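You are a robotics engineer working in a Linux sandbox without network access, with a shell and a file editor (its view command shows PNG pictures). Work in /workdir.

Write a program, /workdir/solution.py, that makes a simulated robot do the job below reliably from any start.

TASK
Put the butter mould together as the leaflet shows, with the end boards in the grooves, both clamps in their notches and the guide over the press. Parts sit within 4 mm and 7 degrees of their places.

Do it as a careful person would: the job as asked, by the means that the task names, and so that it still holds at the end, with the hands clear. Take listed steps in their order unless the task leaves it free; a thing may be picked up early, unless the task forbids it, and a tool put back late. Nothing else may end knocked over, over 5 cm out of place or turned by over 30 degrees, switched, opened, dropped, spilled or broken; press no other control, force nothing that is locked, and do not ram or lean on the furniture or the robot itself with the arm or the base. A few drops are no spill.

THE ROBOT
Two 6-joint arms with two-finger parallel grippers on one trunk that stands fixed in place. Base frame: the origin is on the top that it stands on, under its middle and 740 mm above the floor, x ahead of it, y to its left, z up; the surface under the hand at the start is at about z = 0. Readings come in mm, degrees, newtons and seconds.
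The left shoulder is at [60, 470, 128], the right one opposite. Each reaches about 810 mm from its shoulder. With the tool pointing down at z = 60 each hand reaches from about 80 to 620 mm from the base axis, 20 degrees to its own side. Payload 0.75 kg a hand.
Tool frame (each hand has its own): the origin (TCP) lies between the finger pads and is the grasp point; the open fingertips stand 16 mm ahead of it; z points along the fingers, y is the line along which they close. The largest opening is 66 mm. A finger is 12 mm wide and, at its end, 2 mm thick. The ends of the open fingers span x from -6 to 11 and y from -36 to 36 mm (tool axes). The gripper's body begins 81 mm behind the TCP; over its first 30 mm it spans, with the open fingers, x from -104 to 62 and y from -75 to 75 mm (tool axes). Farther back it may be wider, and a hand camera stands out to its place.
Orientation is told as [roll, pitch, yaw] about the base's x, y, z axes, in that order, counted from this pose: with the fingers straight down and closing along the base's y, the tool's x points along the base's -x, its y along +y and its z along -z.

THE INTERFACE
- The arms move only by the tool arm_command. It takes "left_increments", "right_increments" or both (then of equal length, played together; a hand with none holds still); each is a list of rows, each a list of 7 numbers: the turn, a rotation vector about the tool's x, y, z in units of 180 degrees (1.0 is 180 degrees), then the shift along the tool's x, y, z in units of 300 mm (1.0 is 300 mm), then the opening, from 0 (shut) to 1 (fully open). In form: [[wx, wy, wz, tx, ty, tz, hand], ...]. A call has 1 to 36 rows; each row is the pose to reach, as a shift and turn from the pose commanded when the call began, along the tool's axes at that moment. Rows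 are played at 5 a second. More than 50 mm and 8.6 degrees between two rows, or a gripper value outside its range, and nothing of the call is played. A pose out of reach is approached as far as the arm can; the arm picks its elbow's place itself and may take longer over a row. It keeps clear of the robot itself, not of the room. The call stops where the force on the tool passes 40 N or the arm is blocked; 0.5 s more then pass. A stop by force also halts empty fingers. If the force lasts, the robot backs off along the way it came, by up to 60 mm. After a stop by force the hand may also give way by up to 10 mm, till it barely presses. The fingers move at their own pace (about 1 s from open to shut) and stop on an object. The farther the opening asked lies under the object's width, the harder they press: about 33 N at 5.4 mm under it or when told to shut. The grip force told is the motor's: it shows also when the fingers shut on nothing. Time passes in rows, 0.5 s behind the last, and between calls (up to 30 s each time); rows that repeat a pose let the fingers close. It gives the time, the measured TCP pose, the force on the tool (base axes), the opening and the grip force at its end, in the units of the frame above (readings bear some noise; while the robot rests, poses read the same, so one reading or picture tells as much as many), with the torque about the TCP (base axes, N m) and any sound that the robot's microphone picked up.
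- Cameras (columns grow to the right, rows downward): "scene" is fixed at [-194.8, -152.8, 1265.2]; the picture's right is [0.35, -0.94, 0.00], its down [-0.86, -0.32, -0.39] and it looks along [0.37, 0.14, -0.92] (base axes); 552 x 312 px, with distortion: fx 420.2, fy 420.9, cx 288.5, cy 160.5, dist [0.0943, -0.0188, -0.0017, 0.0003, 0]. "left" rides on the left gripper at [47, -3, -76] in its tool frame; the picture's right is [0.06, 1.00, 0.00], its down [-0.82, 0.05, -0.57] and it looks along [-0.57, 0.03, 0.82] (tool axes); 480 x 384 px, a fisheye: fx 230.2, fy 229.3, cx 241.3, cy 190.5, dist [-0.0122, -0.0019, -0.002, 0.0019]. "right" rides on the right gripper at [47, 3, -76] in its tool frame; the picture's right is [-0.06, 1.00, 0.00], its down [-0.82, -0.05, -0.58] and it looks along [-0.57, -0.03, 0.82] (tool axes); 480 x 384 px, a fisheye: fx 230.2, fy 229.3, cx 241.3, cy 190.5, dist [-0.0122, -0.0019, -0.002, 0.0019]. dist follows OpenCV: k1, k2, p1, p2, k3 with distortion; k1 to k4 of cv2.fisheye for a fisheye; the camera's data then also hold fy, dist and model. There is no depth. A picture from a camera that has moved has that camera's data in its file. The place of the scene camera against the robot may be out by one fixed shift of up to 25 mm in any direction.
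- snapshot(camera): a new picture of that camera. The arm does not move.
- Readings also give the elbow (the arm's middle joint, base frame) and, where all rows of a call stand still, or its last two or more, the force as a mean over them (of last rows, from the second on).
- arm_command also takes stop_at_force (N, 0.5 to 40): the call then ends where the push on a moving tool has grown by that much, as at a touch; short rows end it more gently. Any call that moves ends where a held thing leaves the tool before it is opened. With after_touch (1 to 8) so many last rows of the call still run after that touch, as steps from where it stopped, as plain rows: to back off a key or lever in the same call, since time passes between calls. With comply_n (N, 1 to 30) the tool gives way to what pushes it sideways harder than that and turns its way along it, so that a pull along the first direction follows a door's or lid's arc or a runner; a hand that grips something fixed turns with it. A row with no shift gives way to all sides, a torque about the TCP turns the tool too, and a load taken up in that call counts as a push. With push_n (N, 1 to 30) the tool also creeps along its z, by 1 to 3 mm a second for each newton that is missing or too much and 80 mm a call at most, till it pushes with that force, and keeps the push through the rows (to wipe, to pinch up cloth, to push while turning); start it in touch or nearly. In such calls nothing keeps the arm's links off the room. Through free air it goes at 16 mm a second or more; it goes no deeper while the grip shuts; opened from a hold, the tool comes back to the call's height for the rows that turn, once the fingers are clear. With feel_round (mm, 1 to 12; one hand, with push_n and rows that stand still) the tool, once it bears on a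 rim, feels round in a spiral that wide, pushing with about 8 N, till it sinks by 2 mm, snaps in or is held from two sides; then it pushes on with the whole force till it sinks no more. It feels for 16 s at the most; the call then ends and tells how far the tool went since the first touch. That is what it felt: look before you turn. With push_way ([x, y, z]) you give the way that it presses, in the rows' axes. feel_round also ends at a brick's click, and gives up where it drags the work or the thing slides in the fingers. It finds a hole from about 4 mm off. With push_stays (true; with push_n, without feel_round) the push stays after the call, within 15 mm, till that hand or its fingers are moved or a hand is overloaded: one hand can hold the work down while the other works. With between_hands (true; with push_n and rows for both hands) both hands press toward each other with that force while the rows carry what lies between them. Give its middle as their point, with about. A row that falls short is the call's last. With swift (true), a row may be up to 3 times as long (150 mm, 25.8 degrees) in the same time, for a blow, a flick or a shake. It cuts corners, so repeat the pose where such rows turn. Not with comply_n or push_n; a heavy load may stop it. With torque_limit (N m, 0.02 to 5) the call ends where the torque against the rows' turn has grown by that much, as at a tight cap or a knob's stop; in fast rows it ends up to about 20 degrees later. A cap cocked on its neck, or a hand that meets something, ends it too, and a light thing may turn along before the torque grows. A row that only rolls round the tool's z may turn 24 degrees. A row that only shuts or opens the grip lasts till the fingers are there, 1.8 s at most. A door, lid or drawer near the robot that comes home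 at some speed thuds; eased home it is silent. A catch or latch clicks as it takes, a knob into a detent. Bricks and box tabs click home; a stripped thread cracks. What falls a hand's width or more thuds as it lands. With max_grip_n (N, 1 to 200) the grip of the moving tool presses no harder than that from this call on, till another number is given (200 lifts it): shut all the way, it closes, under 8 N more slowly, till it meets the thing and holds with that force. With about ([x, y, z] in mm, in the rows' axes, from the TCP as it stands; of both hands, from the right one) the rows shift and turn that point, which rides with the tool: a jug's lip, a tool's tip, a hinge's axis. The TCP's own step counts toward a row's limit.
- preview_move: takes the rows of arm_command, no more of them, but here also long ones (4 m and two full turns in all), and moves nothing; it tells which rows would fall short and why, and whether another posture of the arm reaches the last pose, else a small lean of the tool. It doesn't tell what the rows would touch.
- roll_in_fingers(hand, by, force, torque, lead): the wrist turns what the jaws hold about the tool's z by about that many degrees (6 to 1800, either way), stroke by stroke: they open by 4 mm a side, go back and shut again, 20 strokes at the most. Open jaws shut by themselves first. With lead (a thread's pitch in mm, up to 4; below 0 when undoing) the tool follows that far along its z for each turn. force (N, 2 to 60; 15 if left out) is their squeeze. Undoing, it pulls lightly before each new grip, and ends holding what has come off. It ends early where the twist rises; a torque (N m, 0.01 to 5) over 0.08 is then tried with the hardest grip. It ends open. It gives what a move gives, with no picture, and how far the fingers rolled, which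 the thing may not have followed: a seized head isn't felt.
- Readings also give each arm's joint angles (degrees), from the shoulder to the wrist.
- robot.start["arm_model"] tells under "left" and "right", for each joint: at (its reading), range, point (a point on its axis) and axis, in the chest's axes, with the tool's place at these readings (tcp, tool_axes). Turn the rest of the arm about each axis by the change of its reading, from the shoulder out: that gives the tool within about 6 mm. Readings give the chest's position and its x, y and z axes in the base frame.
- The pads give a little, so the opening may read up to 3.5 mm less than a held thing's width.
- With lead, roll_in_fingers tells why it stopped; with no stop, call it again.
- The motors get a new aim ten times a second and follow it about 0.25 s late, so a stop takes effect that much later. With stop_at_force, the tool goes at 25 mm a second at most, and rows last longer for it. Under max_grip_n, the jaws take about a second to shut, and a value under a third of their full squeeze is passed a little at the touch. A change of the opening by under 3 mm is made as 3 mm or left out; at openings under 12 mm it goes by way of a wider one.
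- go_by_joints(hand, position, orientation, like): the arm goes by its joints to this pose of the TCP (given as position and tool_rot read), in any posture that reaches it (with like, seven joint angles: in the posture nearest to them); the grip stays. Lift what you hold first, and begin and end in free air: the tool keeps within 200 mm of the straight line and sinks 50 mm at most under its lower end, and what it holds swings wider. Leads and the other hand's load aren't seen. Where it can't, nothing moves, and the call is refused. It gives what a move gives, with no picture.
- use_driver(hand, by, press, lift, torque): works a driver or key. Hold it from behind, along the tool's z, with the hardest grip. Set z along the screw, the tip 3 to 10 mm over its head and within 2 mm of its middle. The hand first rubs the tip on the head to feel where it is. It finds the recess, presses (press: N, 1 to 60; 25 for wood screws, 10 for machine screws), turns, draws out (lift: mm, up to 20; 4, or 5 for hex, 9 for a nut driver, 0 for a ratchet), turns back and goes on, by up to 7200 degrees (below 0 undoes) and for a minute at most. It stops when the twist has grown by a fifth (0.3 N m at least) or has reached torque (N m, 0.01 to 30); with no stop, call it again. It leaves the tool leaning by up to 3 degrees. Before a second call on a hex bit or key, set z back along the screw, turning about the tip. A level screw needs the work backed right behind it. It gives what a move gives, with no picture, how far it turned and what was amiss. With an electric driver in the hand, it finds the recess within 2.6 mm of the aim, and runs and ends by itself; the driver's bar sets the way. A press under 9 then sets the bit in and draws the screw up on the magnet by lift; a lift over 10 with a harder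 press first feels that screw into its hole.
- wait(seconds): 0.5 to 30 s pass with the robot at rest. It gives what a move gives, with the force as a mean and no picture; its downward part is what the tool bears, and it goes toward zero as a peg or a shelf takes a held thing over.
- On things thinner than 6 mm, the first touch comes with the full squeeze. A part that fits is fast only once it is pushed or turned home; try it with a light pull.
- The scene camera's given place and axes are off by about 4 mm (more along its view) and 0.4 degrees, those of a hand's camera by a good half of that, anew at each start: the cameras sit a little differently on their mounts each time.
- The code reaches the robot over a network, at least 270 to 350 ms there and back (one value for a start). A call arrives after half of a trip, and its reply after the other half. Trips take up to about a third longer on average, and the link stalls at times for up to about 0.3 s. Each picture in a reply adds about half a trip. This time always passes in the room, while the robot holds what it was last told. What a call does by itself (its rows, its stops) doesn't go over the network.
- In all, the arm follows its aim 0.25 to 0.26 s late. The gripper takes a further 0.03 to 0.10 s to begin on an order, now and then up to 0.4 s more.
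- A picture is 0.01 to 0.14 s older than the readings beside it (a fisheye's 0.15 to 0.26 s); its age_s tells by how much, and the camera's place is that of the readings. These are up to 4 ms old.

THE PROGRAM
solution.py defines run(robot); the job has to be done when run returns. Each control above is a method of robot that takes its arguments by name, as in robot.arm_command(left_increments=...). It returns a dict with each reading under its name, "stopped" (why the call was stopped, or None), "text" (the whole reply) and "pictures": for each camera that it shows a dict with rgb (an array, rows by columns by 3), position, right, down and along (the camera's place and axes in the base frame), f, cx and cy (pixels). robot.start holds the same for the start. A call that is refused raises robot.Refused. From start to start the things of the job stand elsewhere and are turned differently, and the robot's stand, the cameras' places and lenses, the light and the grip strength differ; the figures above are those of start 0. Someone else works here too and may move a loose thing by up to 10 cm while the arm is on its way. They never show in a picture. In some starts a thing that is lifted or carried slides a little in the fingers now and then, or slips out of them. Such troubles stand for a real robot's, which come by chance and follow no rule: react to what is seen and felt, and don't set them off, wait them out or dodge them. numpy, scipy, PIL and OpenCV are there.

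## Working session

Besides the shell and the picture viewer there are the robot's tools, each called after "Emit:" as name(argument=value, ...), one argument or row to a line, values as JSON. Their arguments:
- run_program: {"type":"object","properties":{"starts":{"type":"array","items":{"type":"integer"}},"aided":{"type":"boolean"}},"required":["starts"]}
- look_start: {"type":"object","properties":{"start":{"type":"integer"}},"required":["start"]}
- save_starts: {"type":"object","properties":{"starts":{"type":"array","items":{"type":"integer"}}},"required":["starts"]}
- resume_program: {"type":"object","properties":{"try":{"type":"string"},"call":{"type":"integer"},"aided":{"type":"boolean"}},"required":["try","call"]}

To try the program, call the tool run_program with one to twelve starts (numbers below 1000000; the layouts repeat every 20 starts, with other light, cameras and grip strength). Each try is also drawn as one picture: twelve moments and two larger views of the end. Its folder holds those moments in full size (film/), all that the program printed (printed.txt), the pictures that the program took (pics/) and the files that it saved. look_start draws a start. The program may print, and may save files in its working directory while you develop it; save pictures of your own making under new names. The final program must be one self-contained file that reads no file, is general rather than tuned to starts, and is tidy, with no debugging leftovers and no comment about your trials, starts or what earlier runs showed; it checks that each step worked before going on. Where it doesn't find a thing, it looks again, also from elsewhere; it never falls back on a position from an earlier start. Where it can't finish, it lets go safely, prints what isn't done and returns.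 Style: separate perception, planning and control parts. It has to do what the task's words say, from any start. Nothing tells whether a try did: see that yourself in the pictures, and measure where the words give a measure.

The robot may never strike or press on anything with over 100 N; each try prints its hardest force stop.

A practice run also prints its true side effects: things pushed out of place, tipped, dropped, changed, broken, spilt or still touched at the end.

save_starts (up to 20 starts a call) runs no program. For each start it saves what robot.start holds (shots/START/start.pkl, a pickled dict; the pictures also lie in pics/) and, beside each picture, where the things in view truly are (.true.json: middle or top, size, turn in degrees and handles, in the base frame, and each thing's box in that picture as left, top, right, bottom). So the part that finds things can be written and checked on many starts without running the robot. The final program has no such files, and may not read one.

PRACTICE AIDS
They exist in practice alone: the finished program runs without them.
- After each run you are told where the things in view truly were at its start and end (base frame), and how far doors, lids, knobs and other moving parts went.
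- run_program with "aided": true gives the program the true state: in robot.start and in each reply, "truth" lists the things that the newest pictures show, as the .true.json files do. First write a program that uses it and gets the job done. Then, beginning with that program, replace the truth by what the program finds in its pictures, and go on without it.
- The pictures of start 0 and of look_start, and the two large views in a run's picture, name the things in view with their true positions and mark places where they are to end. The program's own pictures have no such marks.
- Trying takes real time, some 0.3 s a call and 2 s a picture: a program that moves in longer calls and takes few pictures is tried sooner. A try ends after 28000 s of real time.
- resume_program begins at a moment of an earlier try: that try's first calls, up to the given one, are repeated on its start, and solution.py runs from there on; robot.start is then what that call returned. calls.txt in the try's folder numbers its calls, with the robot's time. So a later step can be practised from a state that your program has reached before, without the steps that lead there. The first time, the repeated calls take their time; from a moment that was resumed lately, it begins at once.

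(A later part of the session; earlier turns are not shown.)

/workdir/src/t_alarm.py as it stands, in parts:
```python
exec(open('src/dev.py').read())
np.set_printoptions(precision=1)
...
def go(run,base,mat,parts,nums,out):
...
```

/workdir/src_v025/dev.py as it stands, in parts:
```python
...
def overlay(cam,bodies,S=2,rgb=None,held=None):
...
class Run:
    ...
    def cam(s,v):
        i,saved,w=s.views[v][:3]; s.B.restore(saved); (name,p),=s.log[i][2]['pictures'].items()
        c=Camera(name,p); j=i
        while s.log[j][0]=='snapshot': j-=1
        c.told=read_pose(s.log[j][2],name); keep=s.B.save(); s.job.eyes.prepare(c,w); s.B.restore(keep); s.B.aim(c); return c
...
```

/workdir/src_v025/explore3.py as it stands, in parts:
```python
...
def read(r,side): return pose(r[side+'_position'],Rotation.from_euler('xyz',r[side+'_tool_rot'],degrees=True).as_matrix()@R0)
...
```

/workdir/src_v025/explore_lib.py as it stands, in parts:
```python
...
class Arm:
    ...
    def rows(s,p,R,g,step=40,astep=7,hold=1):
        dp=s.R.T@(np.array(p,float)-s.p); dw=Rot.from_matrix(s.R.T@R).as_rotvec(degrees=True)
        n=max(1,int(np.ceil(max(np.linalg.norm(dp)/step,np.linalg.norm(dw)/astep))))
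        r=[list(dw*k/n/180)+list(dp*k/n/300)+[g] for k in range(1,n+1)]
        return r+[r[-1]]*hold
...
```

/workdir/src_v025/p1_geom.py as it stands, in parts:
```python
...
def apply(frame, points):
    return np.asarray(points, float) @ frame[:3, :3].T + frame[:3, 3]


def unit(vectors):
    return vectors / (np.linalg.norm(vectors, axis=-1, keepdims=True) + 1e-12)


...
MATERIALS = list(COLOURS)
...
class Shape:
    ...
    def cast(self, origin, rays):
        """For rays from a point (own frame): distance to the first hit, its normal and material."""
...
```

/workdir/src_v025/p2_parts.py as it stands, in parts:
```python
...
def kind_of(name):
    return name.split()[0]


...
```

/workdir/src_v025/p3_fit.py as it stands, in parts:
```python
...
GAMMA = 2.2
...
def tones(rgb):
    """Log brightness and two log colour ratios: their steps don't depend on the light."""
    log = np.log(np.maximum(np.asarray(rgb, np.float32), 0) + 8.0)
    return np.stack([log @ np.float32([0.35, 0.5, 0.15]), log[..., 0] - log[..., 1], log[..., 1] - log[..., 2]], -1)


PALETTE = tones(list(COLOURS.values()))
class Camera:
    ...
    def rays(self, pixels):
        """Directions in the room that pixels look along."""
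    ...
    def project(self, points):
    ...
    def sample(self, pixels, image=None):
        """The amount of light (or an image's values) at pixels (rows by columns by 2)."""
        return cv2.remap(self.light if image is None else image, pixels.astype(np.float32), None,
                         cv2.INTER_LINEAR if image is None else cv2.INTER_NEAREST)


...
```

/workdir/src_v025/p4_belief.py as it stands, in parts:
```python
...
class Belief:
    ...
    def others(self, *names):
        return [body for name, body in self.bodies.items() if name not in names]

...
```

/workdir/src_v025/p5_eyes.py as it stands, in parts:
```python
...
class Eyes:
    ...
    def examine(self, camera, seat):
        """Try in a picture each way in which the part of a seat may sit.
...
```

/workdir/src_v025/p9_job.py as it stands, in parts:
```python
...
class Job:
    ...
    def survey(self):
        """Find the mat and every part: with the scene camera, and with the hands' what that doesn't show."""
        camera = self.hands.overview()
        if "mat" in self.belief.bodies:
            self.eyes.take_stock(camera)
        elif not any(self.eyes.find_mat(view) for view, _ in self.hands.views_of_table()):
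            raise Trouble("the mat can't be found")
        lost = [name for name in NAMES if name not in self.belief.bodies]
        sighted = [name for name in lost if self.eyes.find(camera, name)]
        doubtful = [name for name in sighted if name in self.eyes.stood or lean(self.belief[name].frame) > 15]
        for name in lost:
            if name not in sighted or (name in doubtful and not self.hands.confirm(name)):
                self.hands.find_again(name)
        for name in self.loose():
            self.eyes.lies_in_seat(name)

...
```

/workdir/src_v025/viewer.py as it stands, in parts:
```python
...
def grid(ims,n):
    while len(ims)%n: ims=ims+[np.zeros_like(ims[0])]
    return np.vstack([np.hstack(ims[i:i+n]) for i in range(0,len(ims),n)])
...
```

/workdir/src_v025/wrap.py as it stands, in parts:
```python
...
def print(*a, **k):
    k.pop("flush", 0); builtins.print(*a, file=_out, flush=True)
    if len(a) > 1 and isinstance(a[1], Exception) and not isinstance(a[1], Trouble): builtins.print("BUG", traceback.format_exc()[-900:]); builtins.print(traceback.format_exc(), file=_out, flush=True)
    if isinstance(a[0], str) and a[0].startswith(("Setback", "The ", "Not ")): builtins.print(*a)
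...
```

View /workdir/view/a.png

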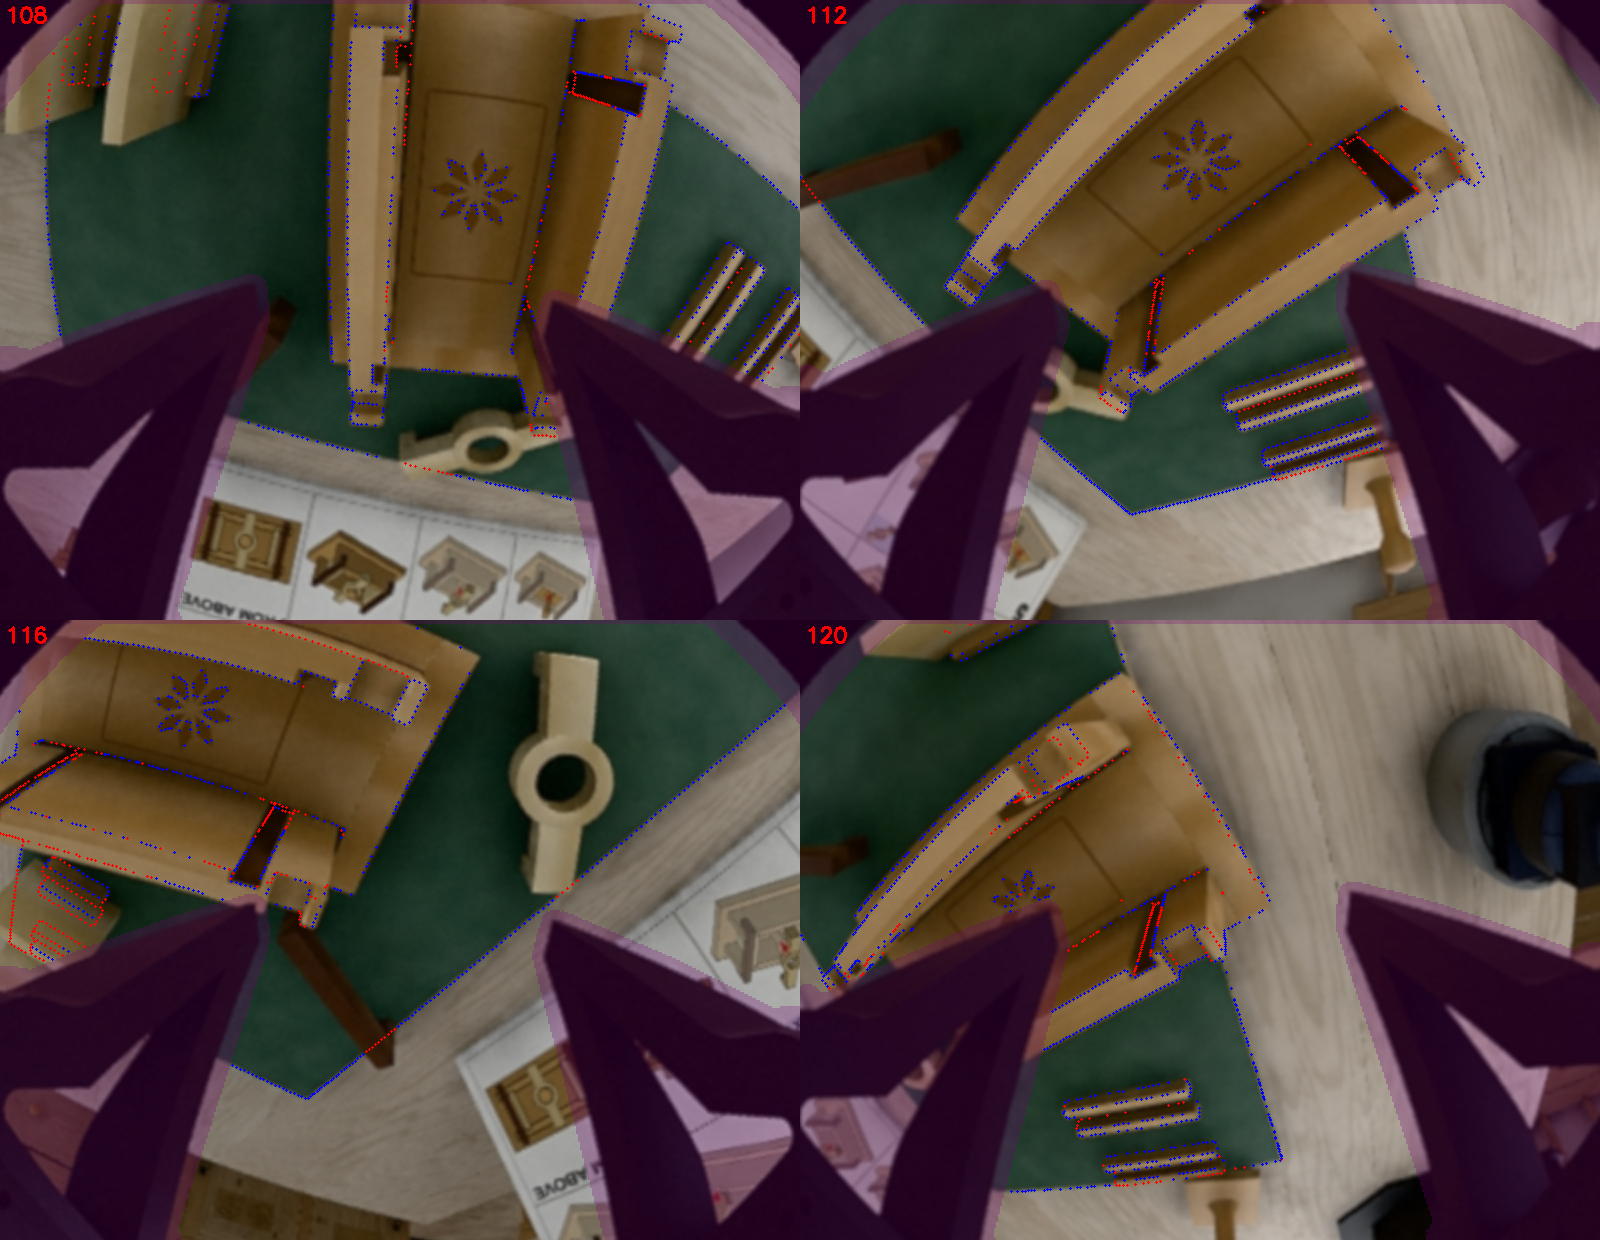

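View /workdir/view/b.png

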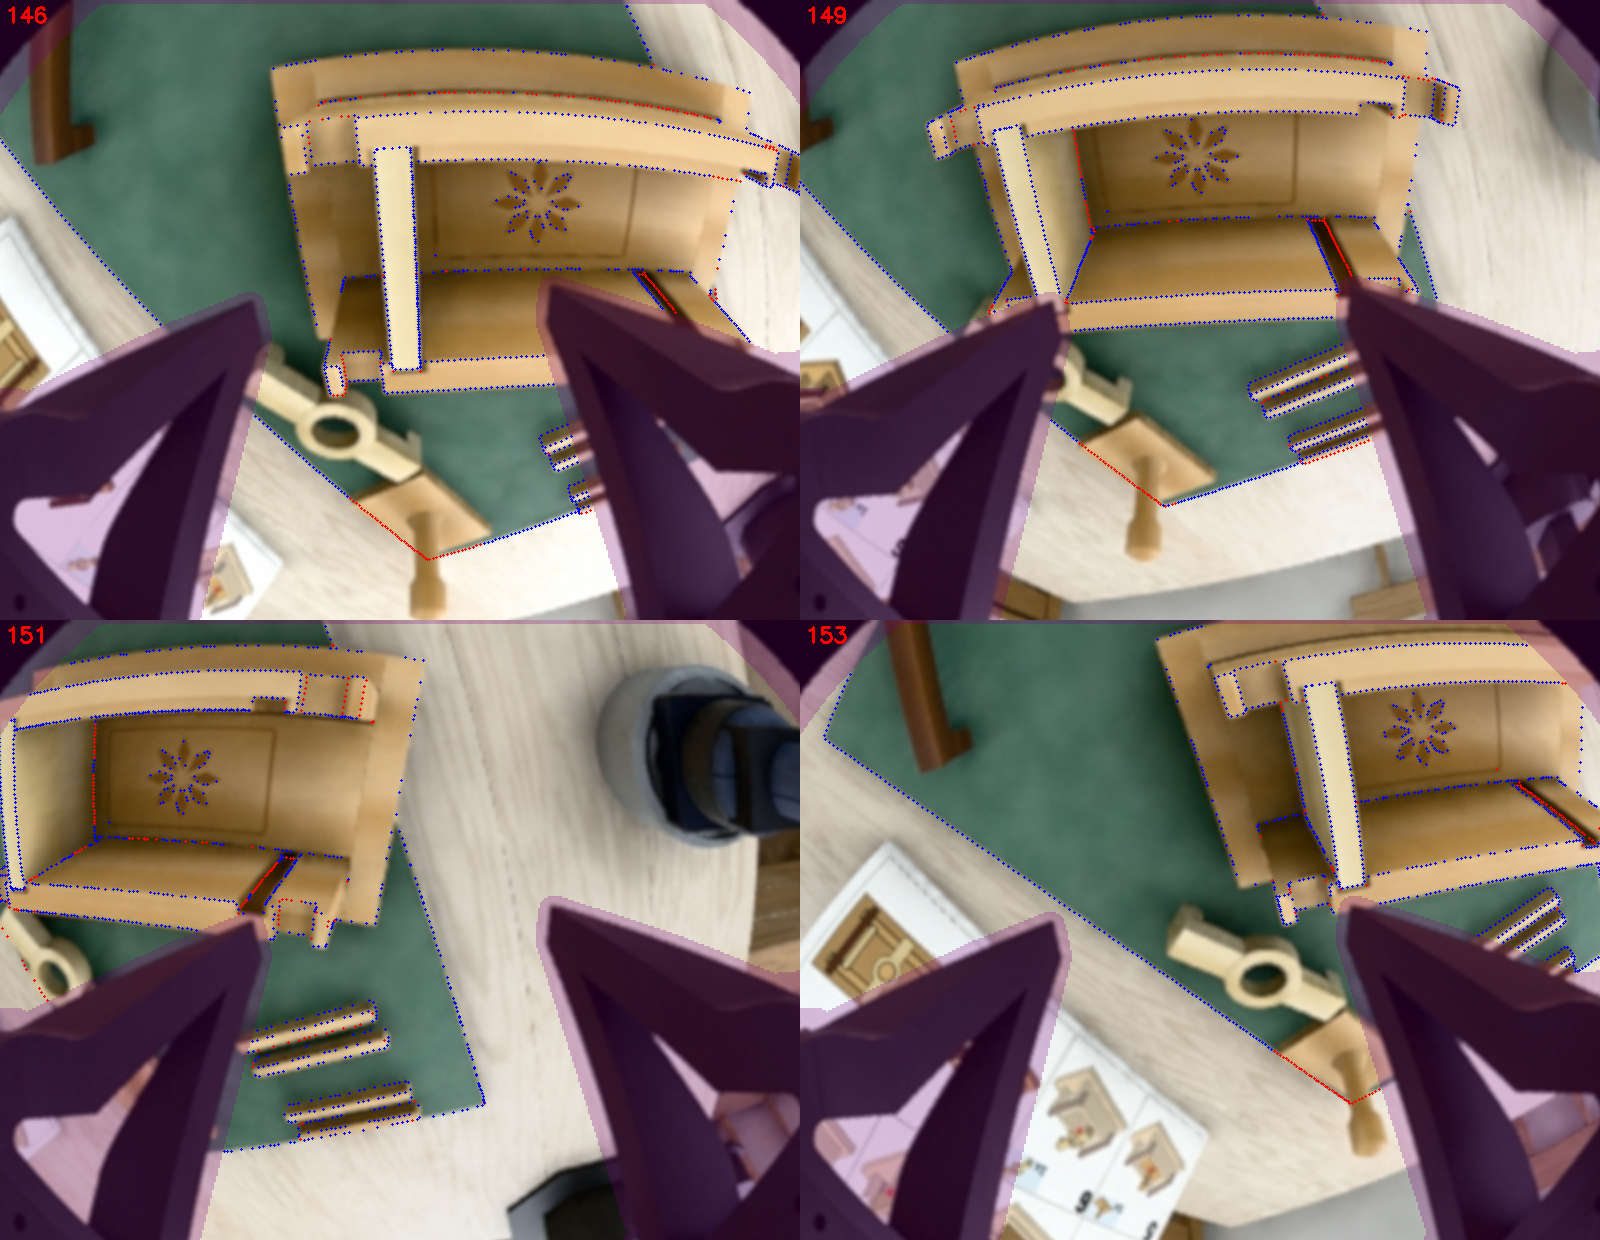

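```bash
cd /workdir && python3 - <<'E'
import glob, cv2, numpy as np
def sheet(start, nums, out, cols=4):
    tiles=[]
    for n in nums:
        f=glob.glob(f'runs/025_start{start}/pics/{n:03d}_*.png')[0]; im=cv2.imread(f)
        im=im[:290,30:450].copy(); cv2.putText(im,f'{start}/{f.split("/")[-1][:-4]}',(5,22),0,0.7,(0,255,255),2); tiles.append(im)
    cv2.imwrite(out,np.vstack([np.hstack(tiles[i:i+cols]) for i in range(0,len(tiles),cols)]))
sheet(149,[89,91,102,108,134,137,142,144,148,152,158,164],'view/s149.png')
E
grep -n "COLOURS" -A8 src/p1_geom.py | head -30; grep -n "HANDLING" -B12 -A12 src/p7_plan.py | sed -n 1,60p
```

```text
102:COLOURS = {"wood": (225, 180, 122), "pale": (225, 208, 160), "dark": (80, 45, 20),
103-           "groove": (95, 45, 16), "slot": (125, 88, 45), "print": (160, 104, 42),
104-           "rack": (170, 125, 70), "felt": (52, 84, 66), "table": (196, 182, 168),
105-           "finger": (25, 25, 30), "unknown": (196, 182, 168)}
106:MATERIALS = list(COLOURS)
107-
108-
109-def box(x, y, z, material):
110-    return np.array([(a, b, c) for a in x for b in y for c in z], float), material
111-
112-
113-def prism(outline, axis, span, material):
114-    """A convex outline drawn out along an axis (0, 1 or 2)."""
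9-    width: float                                   # between the fingers
10-    tips: float                                    # height of the fingertips in the part's frame
11-    angles: tuple                                  # turns about z of the closing line, from the y axis
12-    gates: tuple                                   # heights over its seat at which it has to fit into something
13-    play: tuple                                    # how exactly it has to arrive there, along and across
14-    last: float = 2.5                              # the height from which it slides home by its own weight
15-    release: float = 11.0                          # by so much the fingers open to let it go
16-    offsets: tuple = (0.0,)                        # places of the pinch along the part
17-    edge: tuple = ()                               # a lower edge that goes through the last gate first,
18-    tilt: float = 0.0                              # with the part tilted by so much
19-
20-
21:HANDLING = {"side": Handling(14.0, 42.0, (0, 180), (9.0,), (1.4, 0.9), release=24.0, edge=(90, 0, 0), tilt=3.5),
22-            "end": Handling(10.0, 36.0, (0, 180), (65.0,), (1.0, 0.7), 11.0, 20.0, (0.0, -7.0, 7.0, -13.0, 13.0)),
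23-            "clamp": Handling(14.0, 29.0, (0, 180), (28.0, 8.0), (1.2, 0.9), 1.0, edge=(0, 7, CLAMP_LEG), tilt=15.0),
24-            "press": Handling(28.0, 76.0, tuple(range(0, 360, 15)), (65.0,), (0.9, 0.9), release=16.0),
25-            "guide": Handling(48.0, 15.0, (*range(-45, 46, 15), *range(135, 226, 15)), (35.0, 12.0), (1.0, 1.0))}
26-
27-# Pinches for a part that has fallen over: the point between the fingers, the axis they close along, the width there.
28-# A side is too high for the fingers, so it is taken by the lug between a notch and its end.
29-ODD_PINCHES = {"side": [((x, 0, z), 0, 5.5) for x in (-87.25, 87.25) for z in (70, 72, 74, 76, 78)],
30-               "end": [((x, 0, 33), 2, 65.0) for x in (-27, -20, -13, 13, 20, 27)]
31-               + [((x, 0, z), 1, 10.0) for x in (-27, 27) for z in (14, 24)],
32-               "clamp": [((x, 0, 29), axis, width)
33-                         for x in (-36, -28, 28, 36) for axis, width in ((1, 14.0), (2, 18.0))],
--
139-
140-    def room(tool, opening):
141-        own = body.shape.gap(apply(inverse(body.frame) @ tool, np.vstack(finger_points(opening))))
142-        return min(hand_clearance(belief, tool, opening, name, bulk=bulk), own + 0.5)
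143-
144-    gaps = [min(room(tool, opening) for tool in tools) for opening in openings]
145-    best = int(np.argmax(np.minimum(gaps, 5.0)))
146-    return openings[best] if gaps[best] > 0.4 else None
147-
148-
149-def holds(kind):
150-    """The pinches of a standing part, each with what it costs."""
151:    handling = HANDLING[kind]
152-    for angle, tilt, offset in itertools.product(handling.angles, range(-42, 43, 6), handling.offsets):
153-        hold = pinch((offset, 0, handling.tips + 4 * abs(math.sin(math.radians(tilt)))), angle, tilt)
154-        cost = (tilt / 12) ** 2 + abs(wrap(angle, 180)) / 45 + abs(offset) / 12
155-        if kind == "end":                          # its lean shows only if the camera sees its narrow face
156-            cost += max(0.0, SHAPES[kind].high[0] + 20 - abs(apply(hold, LENS)[0])) / 4
157-        yield hold, cost
158-
159-
160-def odd_holds(body):
161-    """The pinches of a part in any pose that come from above, each with its width and what it costs."""
162-    angles = np.radians(range(0, 360, 15))
163-    for (point, axis, width), sign, angle in itertools.product(ODD_PINCHES[body.kind], (1, -1), angles):
--
177-
178-
179-def lifting_strain(arm, body, hold):
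180-    tool = body.frame @ hold
181-    if lean(tool @ DOWN) > 56:
182-        return np.inf
183-    return strain(arm, [tool, pose((LIFT + 15) * aslant(tool)) @ tool]) / 2
184-
```

View /workdir/view/s149.png

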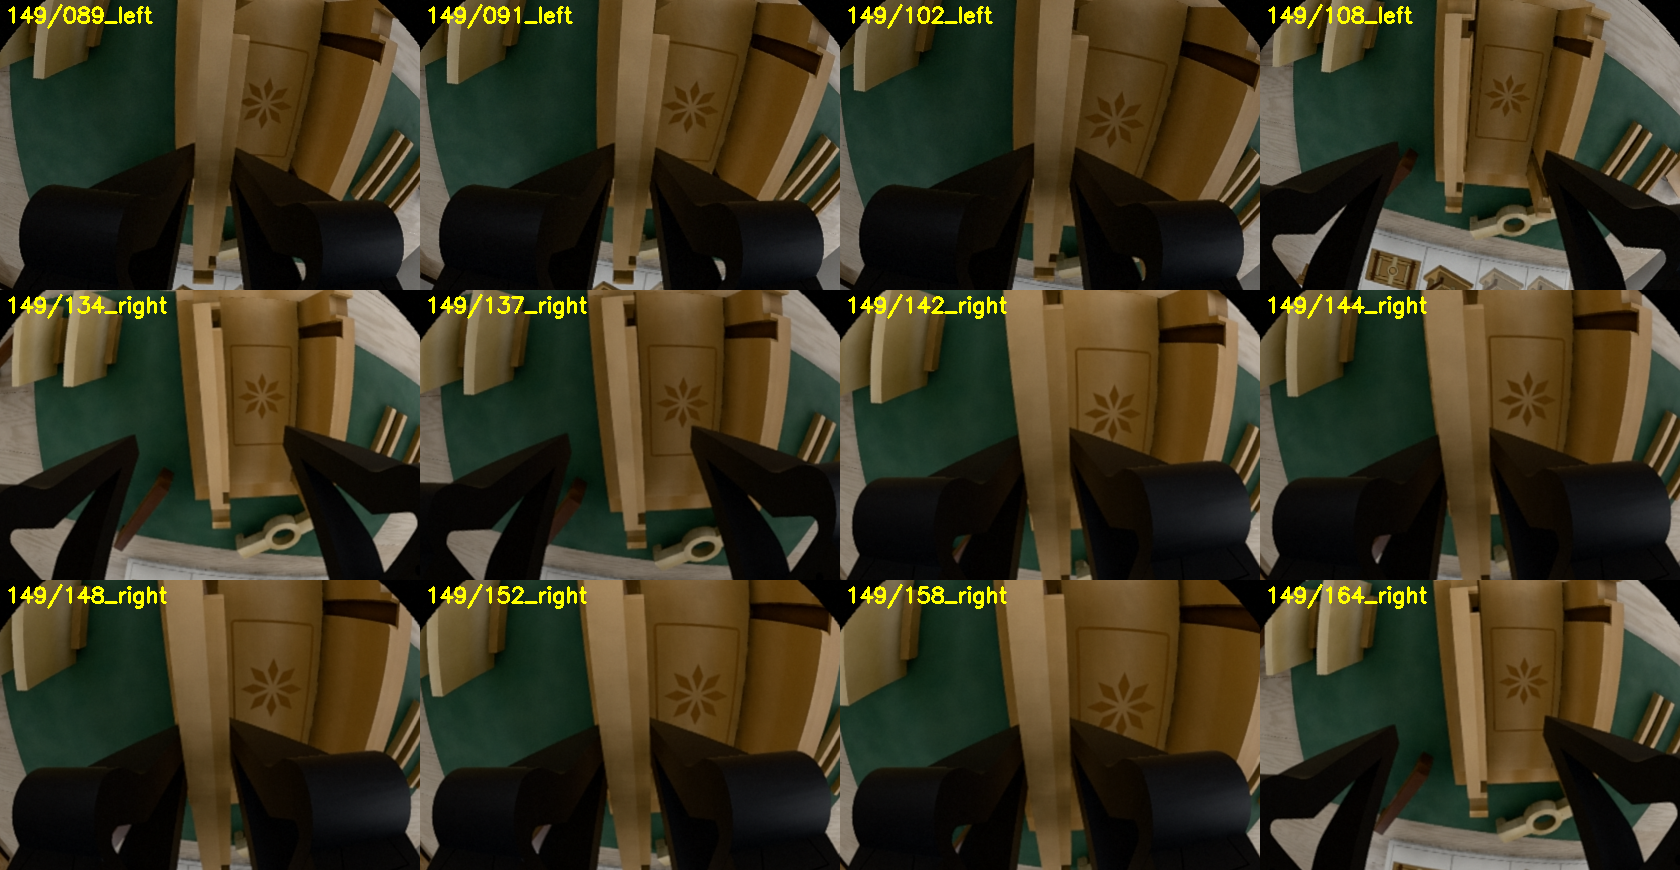

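```bash
cd /workdir && export OMP_NUM_THREADS=1 && ls -d runs/*/log.pkl | awk -F/ '{print substr($2,1,3)}' | uniq -c; sed -n 255,282p src/p5_eyes.py; cat > src/t_groove.py <<'E'
exec(open('src/dev.py').read())
np.set_printoptions(precision=2)
def stripes(c,B,name,face):
    """tones at groove places and beside them on a face (+1 grooved, -1 plain)"""
    b=B[name]; eye=c.frame[:3,3]; out=[]
    for x in (-60,60):
        for z in range(14,72,4):
            P=apply(b.frame,[(x,2.52 if face>0 else -7,z),(x*0.75,7*face,z)])
            d=np.linalg.norm(P-eye,axis=1); rays=unit(P-eye)
            if (cast(B.others(),eye,rays)[0]<d-0.6).any(): continue
            px=c.project(P)[None]
            if (c.sample(px,c.usable)==0).any(): continue
            t=tones(255*c.sample(px)[0]**(1/GAMMA)); out.append([*(t[0]-t[1]),abs(rays[0]@b.frame[:3,1])])
    return np.array(out)
res=[]
for p in sorted(glob.glob('runs/0[12][19]_start*/log.pkl')):
    if p[5:8] not in('019','021'): continue
    R=Run(p.split('/')[1]); rows={1:[],-1:[]}
    for v in range(0,len(R.views),3):
        seated=R.views[v][3][2]
        if not seated: continue
        c=R.cam(v)
        for seat,n in seated.items():
            if kind_of(n)=='side' and n in R.B.bodies:
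                for face in (1,-1):
                    s=stripes(c,R.B,n,face)
                    if len(s)>=5: rows[face].append(np.median(s,0))
    g,pl=np.array(rows[1]),np.array(rows[-1])
    print(p[5:17],len(g),'groove',np.median(g,0)[:3],'bright range',g[:,0].min().round(2),g[:,0].max().round(2),'| plain',len(pl),(pl[:,0].min().round(2),pl[:,0].max().round(2)) if len(pl) else '',flush=True)
print('model',PALETTE[MATERIALS.index('groove')]-PALETTE[0])
E
timeout 560 python3 src/t_groove.py
```

```text
      3 009
      4 011
      6 012
      4 013
      8 014
      4 015
      4 016
     10 017
     12 018
     12 019
     12 020
     12 021
      1 022
      8 023
     10 024

    def find(self, camera, name, around=None, radius=130.0):
        """Search a picture for a thing, everywhere or round a point. If it isn't found nothing changes."""
        belief, kind, group = self.belief, kind_of(name), self.group(name)
        belief.aim(camera)
        saved, others = belief.save(), belief.others(*group)
        riders = {part: inverse(belief[name].frame) @ belief[part].frame for part in group[1:]}
        area = WORK_AREA if around is None else np.clip(around[:2] + [[-radius], [radius]], *WORK_AREA)
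        stain = Stain(camera, others, kind)

        def attempt(frame, least=3 * self.ENOUGH):
            belief.put(name, frame, spread(0.2, 0.1))
            for part, place in riders.items():
                belief.attach(part, frame @ place, name, spread(0.5, 0.3))
            belief.loosen(group, self.doubt_at_rest(name, 5.0, 6.0))
            fit = belief.observe(camera, group)
            share = fit.quality(*group) * (sum(fit.shown.values()) >= least)
            amount, cover = stain.explained(belief[name])
            merit = plausibility(belief[name], belief.others(*group)) * share ** (5 if camera.fisheye else 2) * amount
            sighting = Sighting(merit, share, cover, belief[name].frame, belief.save())
            belief.restore(saved)
            belief.aim(camera)
            return sighting

        frames = [way for frame in likely_places(stain, kind, area) for way in ways_to_rest(others, kind, frame)]
        sightings = [attempt(frame) for frame in (*frames, *self.free_seats(kind).values())]
        if name in belief.bodies:
            sightings.append(attempt(belief[name].frame, self.ENOUGH))
019_start100 6 groove [-0.72  0.09  0.03] bright range -1.17 -0.14 | plain 17 (np.float64(-0.08), np.float64(0.03))
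019_start101 4 groove [-0.7   0.1   0.23] bright range -1.15 -0.25 | plain 6 (np.float64(-0.02), np.float64(0.0))
019_start102 4 groove [-0.56  0.06 -0.15] bright range -0.99 -0.14 | plain 9 (np.float64(-0.06), np.float64(0.04))
019_start103 3 groove [-1.07  0.18  0.38] bright range -1.12 -0.22 | plain 12 (np.float64(-0.1), np.float64(0.02))
019_start104 3 groove [-0.37  0.02 -0.01] bright range -1.09 -0.21 | plain 13 (np.float64(-0.16), np.float64(0.07))
019_start105 4 groove [-1.01  0.22  0.66] bright range -1.25 -0.3 | plain 15 (np.float64(-0.08), np.float64(0.01))
019_start106 5 groove [-0.36 -0.01 -0.11] bright range -1.04 -0.28 | plain 12 (np.float64(-0.02), np.float64(0.02))
019_start107 3 groove [-0.37  0.02  0.01] bright range -0.92 -0.36 | plain 13 (np.float64(-0.1), np.float64(0.04))
019_start108 2 groove [-0.68  0.11  0.12] bright range -1.07 -0.3 | plain 15 (np.float64(-0.08), np.float64(0.03))
019_start109 7 groove [-0.26 -0.   -0.27] bright range -1.01 -0.03 | plain 10 (np.float64(-0.07), np.float64(0.02))
019_start110 4 groove [-0.57  0.07 -0.19] bright range -0.96 -0.2 | plain 16 (np.float64(-0.09), np.float64(0.02))
019_start111 4 groove [-0.69  0.13  0.25] bright range -1.24 -0.31 | plain 16 (np.float64(-0.16), np.float64(0.04))
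021_start132 4 groove [-0.66  0.08  0.15] bright range -1.02 -0.26 | plain 15 (np.float64(-0.08), np.float64(0.03))
021_start133 3 groove [-0.3   0.   -0.04] bright range -1.14 -0.24 | plain 7 (np.float64(-0.04), np.float64(0.01))
021_start134 5 groove [-0.41  0.04 -0.09] bright range -1.06 -0.2 | plain 9 (np.float64(-0.16), np.float64(0.04))
021_start135 3 groove [-0.28  0.01 -0.03] bright range -1.09 -0.22 | plain 17 (np.float64(-0.1), np.float64(0.04))
021_start136 5 groove [-0.67  0.1   0.29] bright range -1.15 -0.19 | plain 18 (np.float64(-0.08), np.float64(0.05))
021_start137 3 groove [-0.31  0.03  0.02] bright range -0.95 -0.3 | plain 9 (np.float64(-0.03), np.float64(0.01))
021_start138 5 groove [-0.22  0.01 -0.08] bright range -1.3 -0.14 | plain 15 (np.float64(-0.1), np.float64(0.06))
021_start139 5 groove [-1.15  0.18  0.53] bright range -1.17 -0.29 | plain 10 (np.float64(-0.12), np.float64(0.01))
021_start140 6 groove [-1.04  0.18  0.16] bright range -1.18 -0.25 | plain 16 (np.float64(-0.09), np.float64(0.03))
021_start141 3 groove [-0.57  0.14  0.11] bright range -1.03 -0.39 | plain 10 (np.float64(-0.08), np.float64(0.0))
021_start142 3 groove [-0.27 -0.   -0.11] bright range -0.96 -0.19 | plain 39 (np.float64(-0.48), np.float64(0.04))
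021_start143 4 groove [-0.72  0.1  -0.05] bright range -1.02 -0.33 | plain 12 (np.float64(-0.08), np.float64(0.02))
model [-1.17  0.45  0.42]
```

```bash
cd /workdir && export OMP_NUM_THREADS=1 && cat > src/t_face.py <<'E'
exec(open('src/dev.py').read())
np.set_printoptions(precision=1)
PALETTE[MATERIALS.index('groove')]=tones([list(map(float,sys.argv[1].split(',')))])[0]
rows=[]
for p in sorted(glob.glob('runs/019_start*/log.pkl')+glob.glob('runs/021_start*/log.pkl'))[::int(sys.argv[2])]:
    R=Run(p.split('/')[1]); k=0
    for v in range(1,len(R.views)):
        seated=R.views[v][3][2]
        if not seated or seated==R.views[v-1][3][2] or any('clamp' in s for s in seated) or R.views[v][1][2]: continue
        c=R.cam(v); R.E.seated=dict(seated)
        for seat in seated:
            if kind_of(seat)=='side':
                r=R.E.examine(c,seat)
                if r: m=r[0]; rows.append((m[0]-m[-1],m[0]-m[1:4].max(),m[0]-m[4:6].max(),r[1]))
rows=np.array(rows); print(sys.argv[1],len(rows))
for k,n in enumerate('turned riding leaning share'.split()): print('  ',n,np.percentile(rows[:,k]*(100 if k==3 else 1),[0,2,10,25,50]))
print('   doubtful',np.mean(rows[:,:3].min(1)<2.5))
E
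(timeout 560 python3 src/t_face.py 95,45,16 1 > view/f_old.txt 2>&1 &) ; timeout 560 python3 src/t_face.py 82,53,25 1; sleep 5; cat view/f_old.txt
```

```text
82,53,25 168
   turned [-3.1 -0.   3.3  5.3  8.2]
   riding [-6.6 -5.3  2.2  6.2  8.9]
   leaning [ 5.8 12.4 21.  26.5 30.6]
   share [51.4 69.6 78.9 85.1 90.2]
   doubtful 0.17857142857142858
95,45,16 168
   turned [-10.6  -1.7   1.6   4.7   7.2]
   riding [-6.6 -5.3  2.2  6.5  9.3]
   leaning [ 5.  11.9 20.2 25.  30.2]
   share [51.4 69.6 77.6 84.1 89.6]
   doubtful 0.23809523809523808
```

```bash
cd /workdir && export OMP_NUM_THREADS=1 && cat > src/t_groove2.py <<'E'
exec(open('src/t_groove.py').read().split('res=[]')[0])
ims=[];rows=[]
for p in sorted(glob.glob('runs/019_start*/log.pkl')+glob.glob('runs/021_start*/log.pkl')):
    R=Run(p.split('/')[1])
    for v in range(1,len(R.views)):
        seated=R.views[v][3][2]
        if not seated or seated==R.views[v-1][3][2] or any('clamp' in s for s in seated) or R.views[v][1][2]: continue
        c=R.cam(v)
        for seat,n in seated.items():
            if kind_of(n)=='side':
                got=0
                for face in (1,-1):
                    s=stripes(c,R.B,n,face)
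                    if len(s)>=3:
                        m=np.median(s,0); rows.append((face,len(seated),len(s),m[0],m[3],s[:,0].min())); got=1
                        if face>0 and m[0]>-0.5 and len(ims)<6 and (len(rows)%3==0): ims.append(lab(overlay(c,[],2)[:560,80:880],f'{p[5:17]} v{v} {seat} {m[0]:.2f} n{len(s)}'))
                if not got: rows.append((0,len(seated),0,0,0,0))
rows=np.array(rows); pickle.dump(rows,open('view/g.pkl','wb'))
for face in (1,-1,0):
    for k in (1,2,3,4):
        r=rows[(rows[:,0]==face)&(rows[:,1]==k)]
        if len(r): print(face,k,len(r),'n',np.percentile(r[:,2],[0,50,100]),'ratio',np.percentile(r[:,3],[0,10,50,90,100]),'cos',np.percentile(r[:,4],[0,50,100]))
if ims: cv2.imwrite('view/a.png',grid(ims,2))
print(len(ims))
E
timeout 560 python3 src/t_groove2.py
```

```text
1 1 3 n [16. 16. 16.] ratio [-0.73 -0.72 -0.67 -0.64 -0.63] cos [0.03 0.03 0.03]
1 2 25 n [15. 15. 16.] ratio [-1.18 -1.15 -1.06 -0.98 -0.67] cos [0.03 0.46 0.53]
1 3 18 n [ 4.  5. 13.] ratio [-0.42 -0.39 -0.27 -0.15 -0.13] cos [0.41 0.43 0.47]
-1 3 24 n [30. 30. 30.] ratio [-0.03 -0.01  0.02  0.03  0.04] cos [0.05 0.07 0.11]
-1 4 24 n [23. 30. 30.] ratio [-0.04 -0.01  0.01  0.02  0.04] cos [0.04 0.09 0.14]
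0 1 21 n [0. 0. 0.] ratio [0. 0. 0. 0. 0.] cos [0. 0. 0.]
0 2 23 n [0. 0. 0.] ratio [0. 0. 0. 0. 0.] cos [0. 0. 0.]
0 3 6 n [0. 0. 0.] ratio [0. 0. 0. 0. 0.] cos [0. 0. 0.]
0 4 24 n [0. 0. 0.] ratio [0. 0. 0. 0. 0.] cos [0. 0. 0.]
4
```

View /workdir/view/a.png

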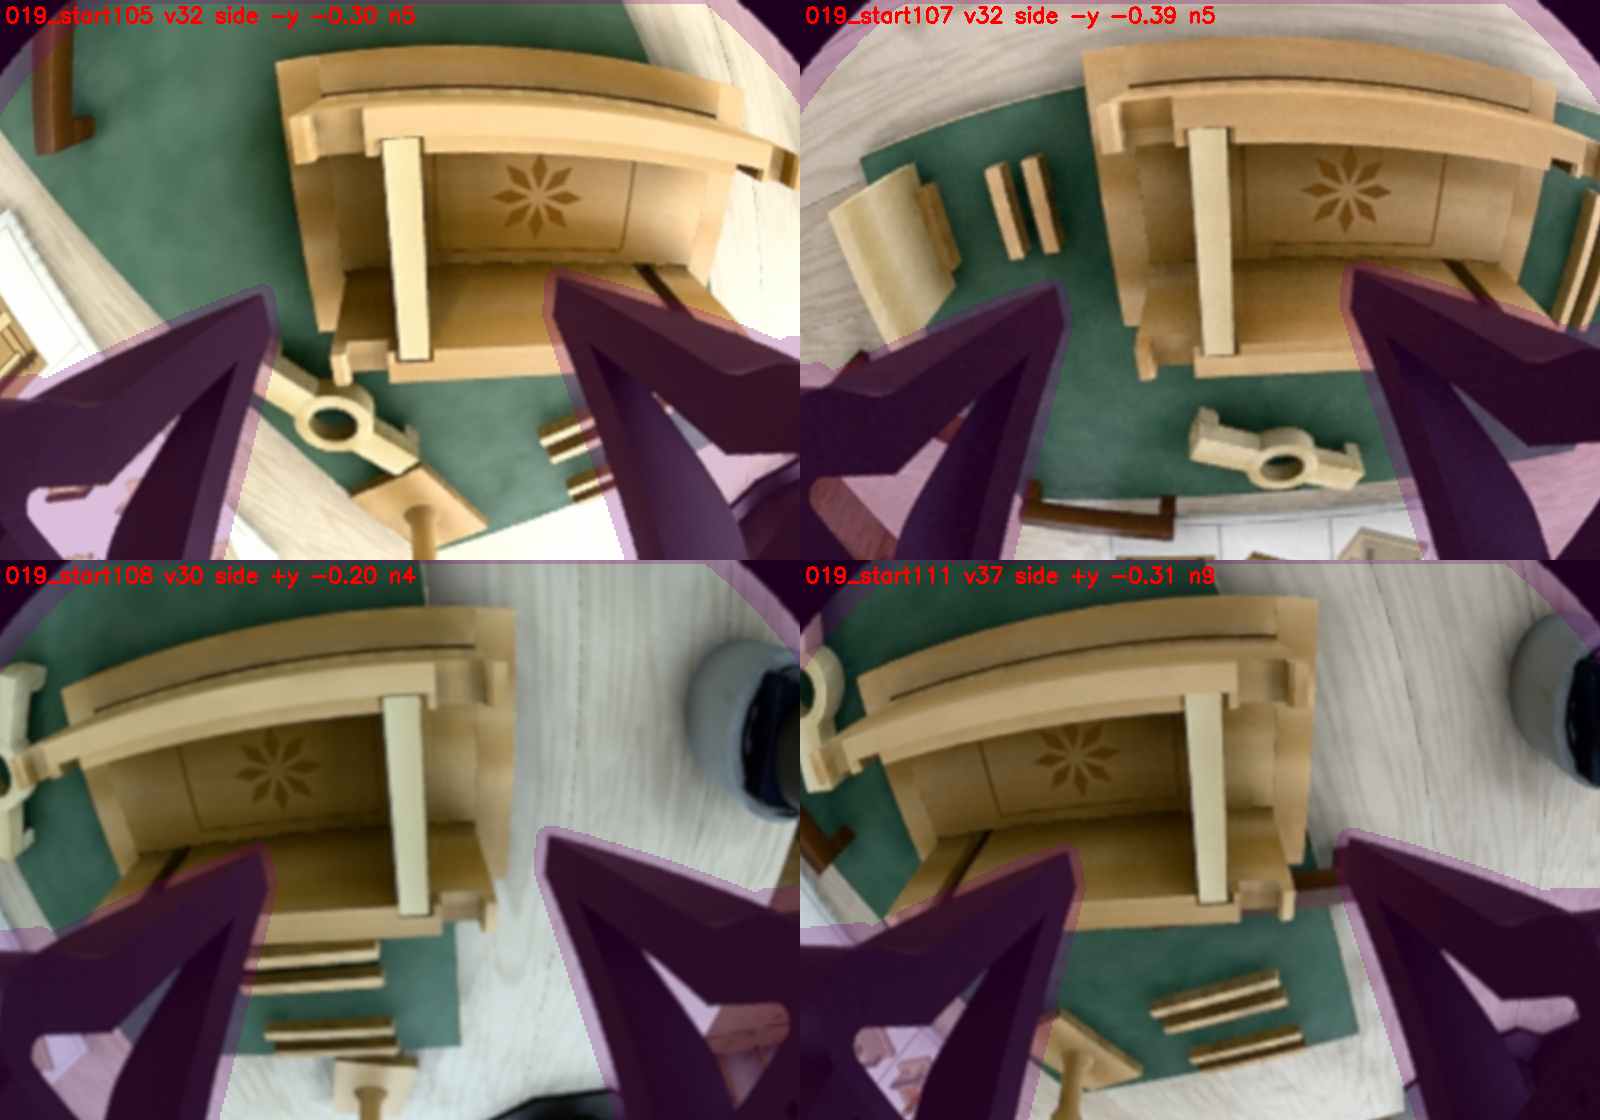

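```bash
cd /workdir && export OMP_NUM_THREADS=1 && sed -i 's/"groove": (95, 45, 16)/"groove": (82, 53, 25)/' src/p1_geom.py && cat > src/t_alarm2.py <<'E'
exec(open('src/t_alarm.py').read().split("if __name__")[0])
S={'side -y':'side 1','side +y':'side 2'}
go('025_start145',(258,-52,-26),(323,-28,-88),{**S,'end +x':'end 1'},[146,149,151,153],'view/b.png')
print('both right'); go('025_start145',(258,-52,-26),(323,-28,-88),S,[179,183,185,188,199],'view/c.png')
print('+y wrong'); go('025_start145',(258,-52,-26),(323,-28,-88),S,[268,270,273,275,281],'view/a.png')
E
sed -i 's/rows.append((m\[0\]-m\[-1\],m\[0\]-m\[1:4\].max(),m\[0\]-m\[4:6\].max(),r\[1\]))/rows.append((m[0]-m[-1],m[0]-m[1:4].max(),m[0]-m[4:6].max(),r[1],len(seated)))/' src/t_face.py
cat >> src/t_face.py <<'E'
for k in (1,2,3,4):
    r=rows[rows[:,4]==k]; print(k,len(r),'turned',np.percentile(r[:,0],[0,10,50]),'riding',np.percentile(r[:,1],[0,10,50]))
E
(timeout 560 python3 src/t_face.py 82,53,25 1 > view/f_new.txt 2>&1 &) ; python3 src/t_alarm2.py | grep -v "end +x" | sed 's/{.*}//; s/np.float64//'; sleep 100; cat view/f_new.txt
```

```text
025_start145 146  q0.89 [258.1 -50.5  11.2  -0.3  -0.1 -26. ]
     side -y (array([  9.1, -11.5,   3.7,  -4.7, -25.9, -28.2,  -3.3]), (0.9))
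     side +y (array([ -1.8, -26.2,  -5.8,  -8.6, -24.2, -38. ,   1.3]), (0.82))
025_start145 149  q0.90 [258.3 -50.6  11.2  -0.3  -0.1 -26. ]
     side -y (array([ 12. ,  -9.3,   3.1,   1.2, -27.5, -16.9,  -4. ]), (0.92))
     side +y (array([  9.9, -27.2,   1.9,  -5.9, -38.4, -43.3,  10.4]), (0.93))
025_start145 151  q0.89 [258.1 -50.5  11.1  -0.3  -0.1 -26. ]
     side -y (array([ 14.4,   4.2,  11.7,   4.3, -17.7, -33.7,   5.1]), (0.92))
     side +y (array([  4.3, -15.7,  -5.8,  -9.6, -22. , -37.1,   5.5]), (0.81))
025_start145 153  q0.91 [258.1 -50.7  11.2  -0.4  -0.1 -26. ]
     side -y (array([  8. ,   5.9,   2.9,   5.6, -12.2, -23.2,  -0.6]), (0.95))
     side +y (array([  9.3, -19.7,  -5.7,  -2.1, -26.6, -38.6,  10.5]), (0.88))
both right
025_start145 179  q0.68 [258.5 -50.8  10.7  -0.4   0.  -26. ]
     side -y (array([-40.4, -26.1, -35. , -34.8, -35.9,   5.6, -30.3]), (0.89))
     side +y (array([  8.6, -22. ,   0.2,   1. , -33.2, -41. ,   9.5]), (0.99))
025_start145 183  q0.58 [258.3 -50.7  10.7  -0.5   0.  -26.2]
     side -y (array([-34.5, -44. , -43.7, -29.8, -31.9,  10.7, -33. ]), (0.94))
     side +y (array([ 10.4, -11.9,  -0.7,   2.6, -20.9, -31.3,   4.9]), (0.96))
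025_start145 185  q0.64 [257.8 -50.9  10.7  -0.5   0.  -26.4]
     side -y (array([-21.6, -28.5, -25.5, -29.2, -31.9,   8.1, -19.4]), (0.91))
     side +y (array([  4.3, -20.8,  -7.6, -12.2, -26.1, -30.7,   2.5]), (0.81))
025_start145 188  q0.58 [258.1 -51.1  10.8  -0.6   0.  -26.3]
     side -y (array([-30.3, -17.8, -19.3, -21.8, -35.3,  10.2, -28.6]), (0.89))
     side +y (array([  9.2,  -5.4,  -1.2,   4.6, -26.1, -26.9,   7.3]), (0.99))
025_start145 199  q0.58 [258.3 -51.1  10.7  -0.6   0.  -26.2]
     side -y (array([-29.1, -18. , -27.2, -17.9, -31.6,   9.3, -30.1]), (0.88))
     side +y (array([  8.5,  -7.3,  -0.2,   3.5, -26.9, -23. ,   7.1]), (1.0))
+y wrong
025_start145 268  q0.64 [257.6 -51.8  11.    0.    0.4 -26.1]
     side -y (array([-26. , -15. , -24.6, -21. , -26.2,  12.4, -29.6]), (0.94))
     side +y (array([ -1.5, -19.5,  -9.9,  -5.5, -23.9, -47. ,   9.3]), (0.86))
025_start145 270  q0.56 [257.7 -51.9  11.    0.    0.3 -26.1]
     side -y (array([-28.1, -25.7, -28.8, -29.7, -31.3,   6. , -25.5]), (0.91))
     side +y (array([ -9.2, -35.3, -16.8, -20.2, -25.5, -59.8,  11.1]), (0.95))
025_start145 273  q0.59 [257.2 -51.5  11.    0.    0.3 -26.2]
     side -y (array([-14.4, -14.1, -10.7, -14.2, -18. ,   9. , -16. ]), (0.9))
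     side +y (array([ -6.3, -25.6, -15.1, -18.6, -24.7, -47.4,  10.3]), (0.86))
025_start145 275  q0.59 [257.4 -51.7  11.   -0.1   0.3 -26.2]
     side -y (array([-15.5, -19.9, -11.5, -22.7, -17. ,   1.1, -13.3]), (0.76))
     side +y (array([-17.7, -25.7, -29. , -17.9, -23. , -41.5,  14.9]), (0.93))
025_start145 281  q0.52 [257.3 -51.7  11.   -0.1   0.3 -26.2]
     side -y (array([-26.7, -23.8, -20.1, -27.7, -34.4,  10.4, -32.3]), (0.91))
     side +y (array([  3.5, -30.6,  -3.8,  -1.5, -19. , -30. ,   7.7]), (1.0))
82,53,25 168
   turned [-3.1 -0.   3.3  5.3  8.2]
   riding [-6.6 -5.3  2.2  6.2  8.9]
   leaning [ 5.8 12.4 21.  26.5 30.6]
   share [51.4 69.6 78.9 85.1 90.2]
   doubtful 0.17857142857142858
1 24 turned [-0.4  5.8  9. ] riding [2.2 5.5 8.3]
2 48 turned [-3.1  4.3 10. ] riding [0.3 4.3 8.9]
3 48 turned [-2.4  2.2  6.3] riding [-6.6 -4.7  9.7]
4 48 turned [1.6 3.7 6.2] riding [-1.   2.4  9.4]
```

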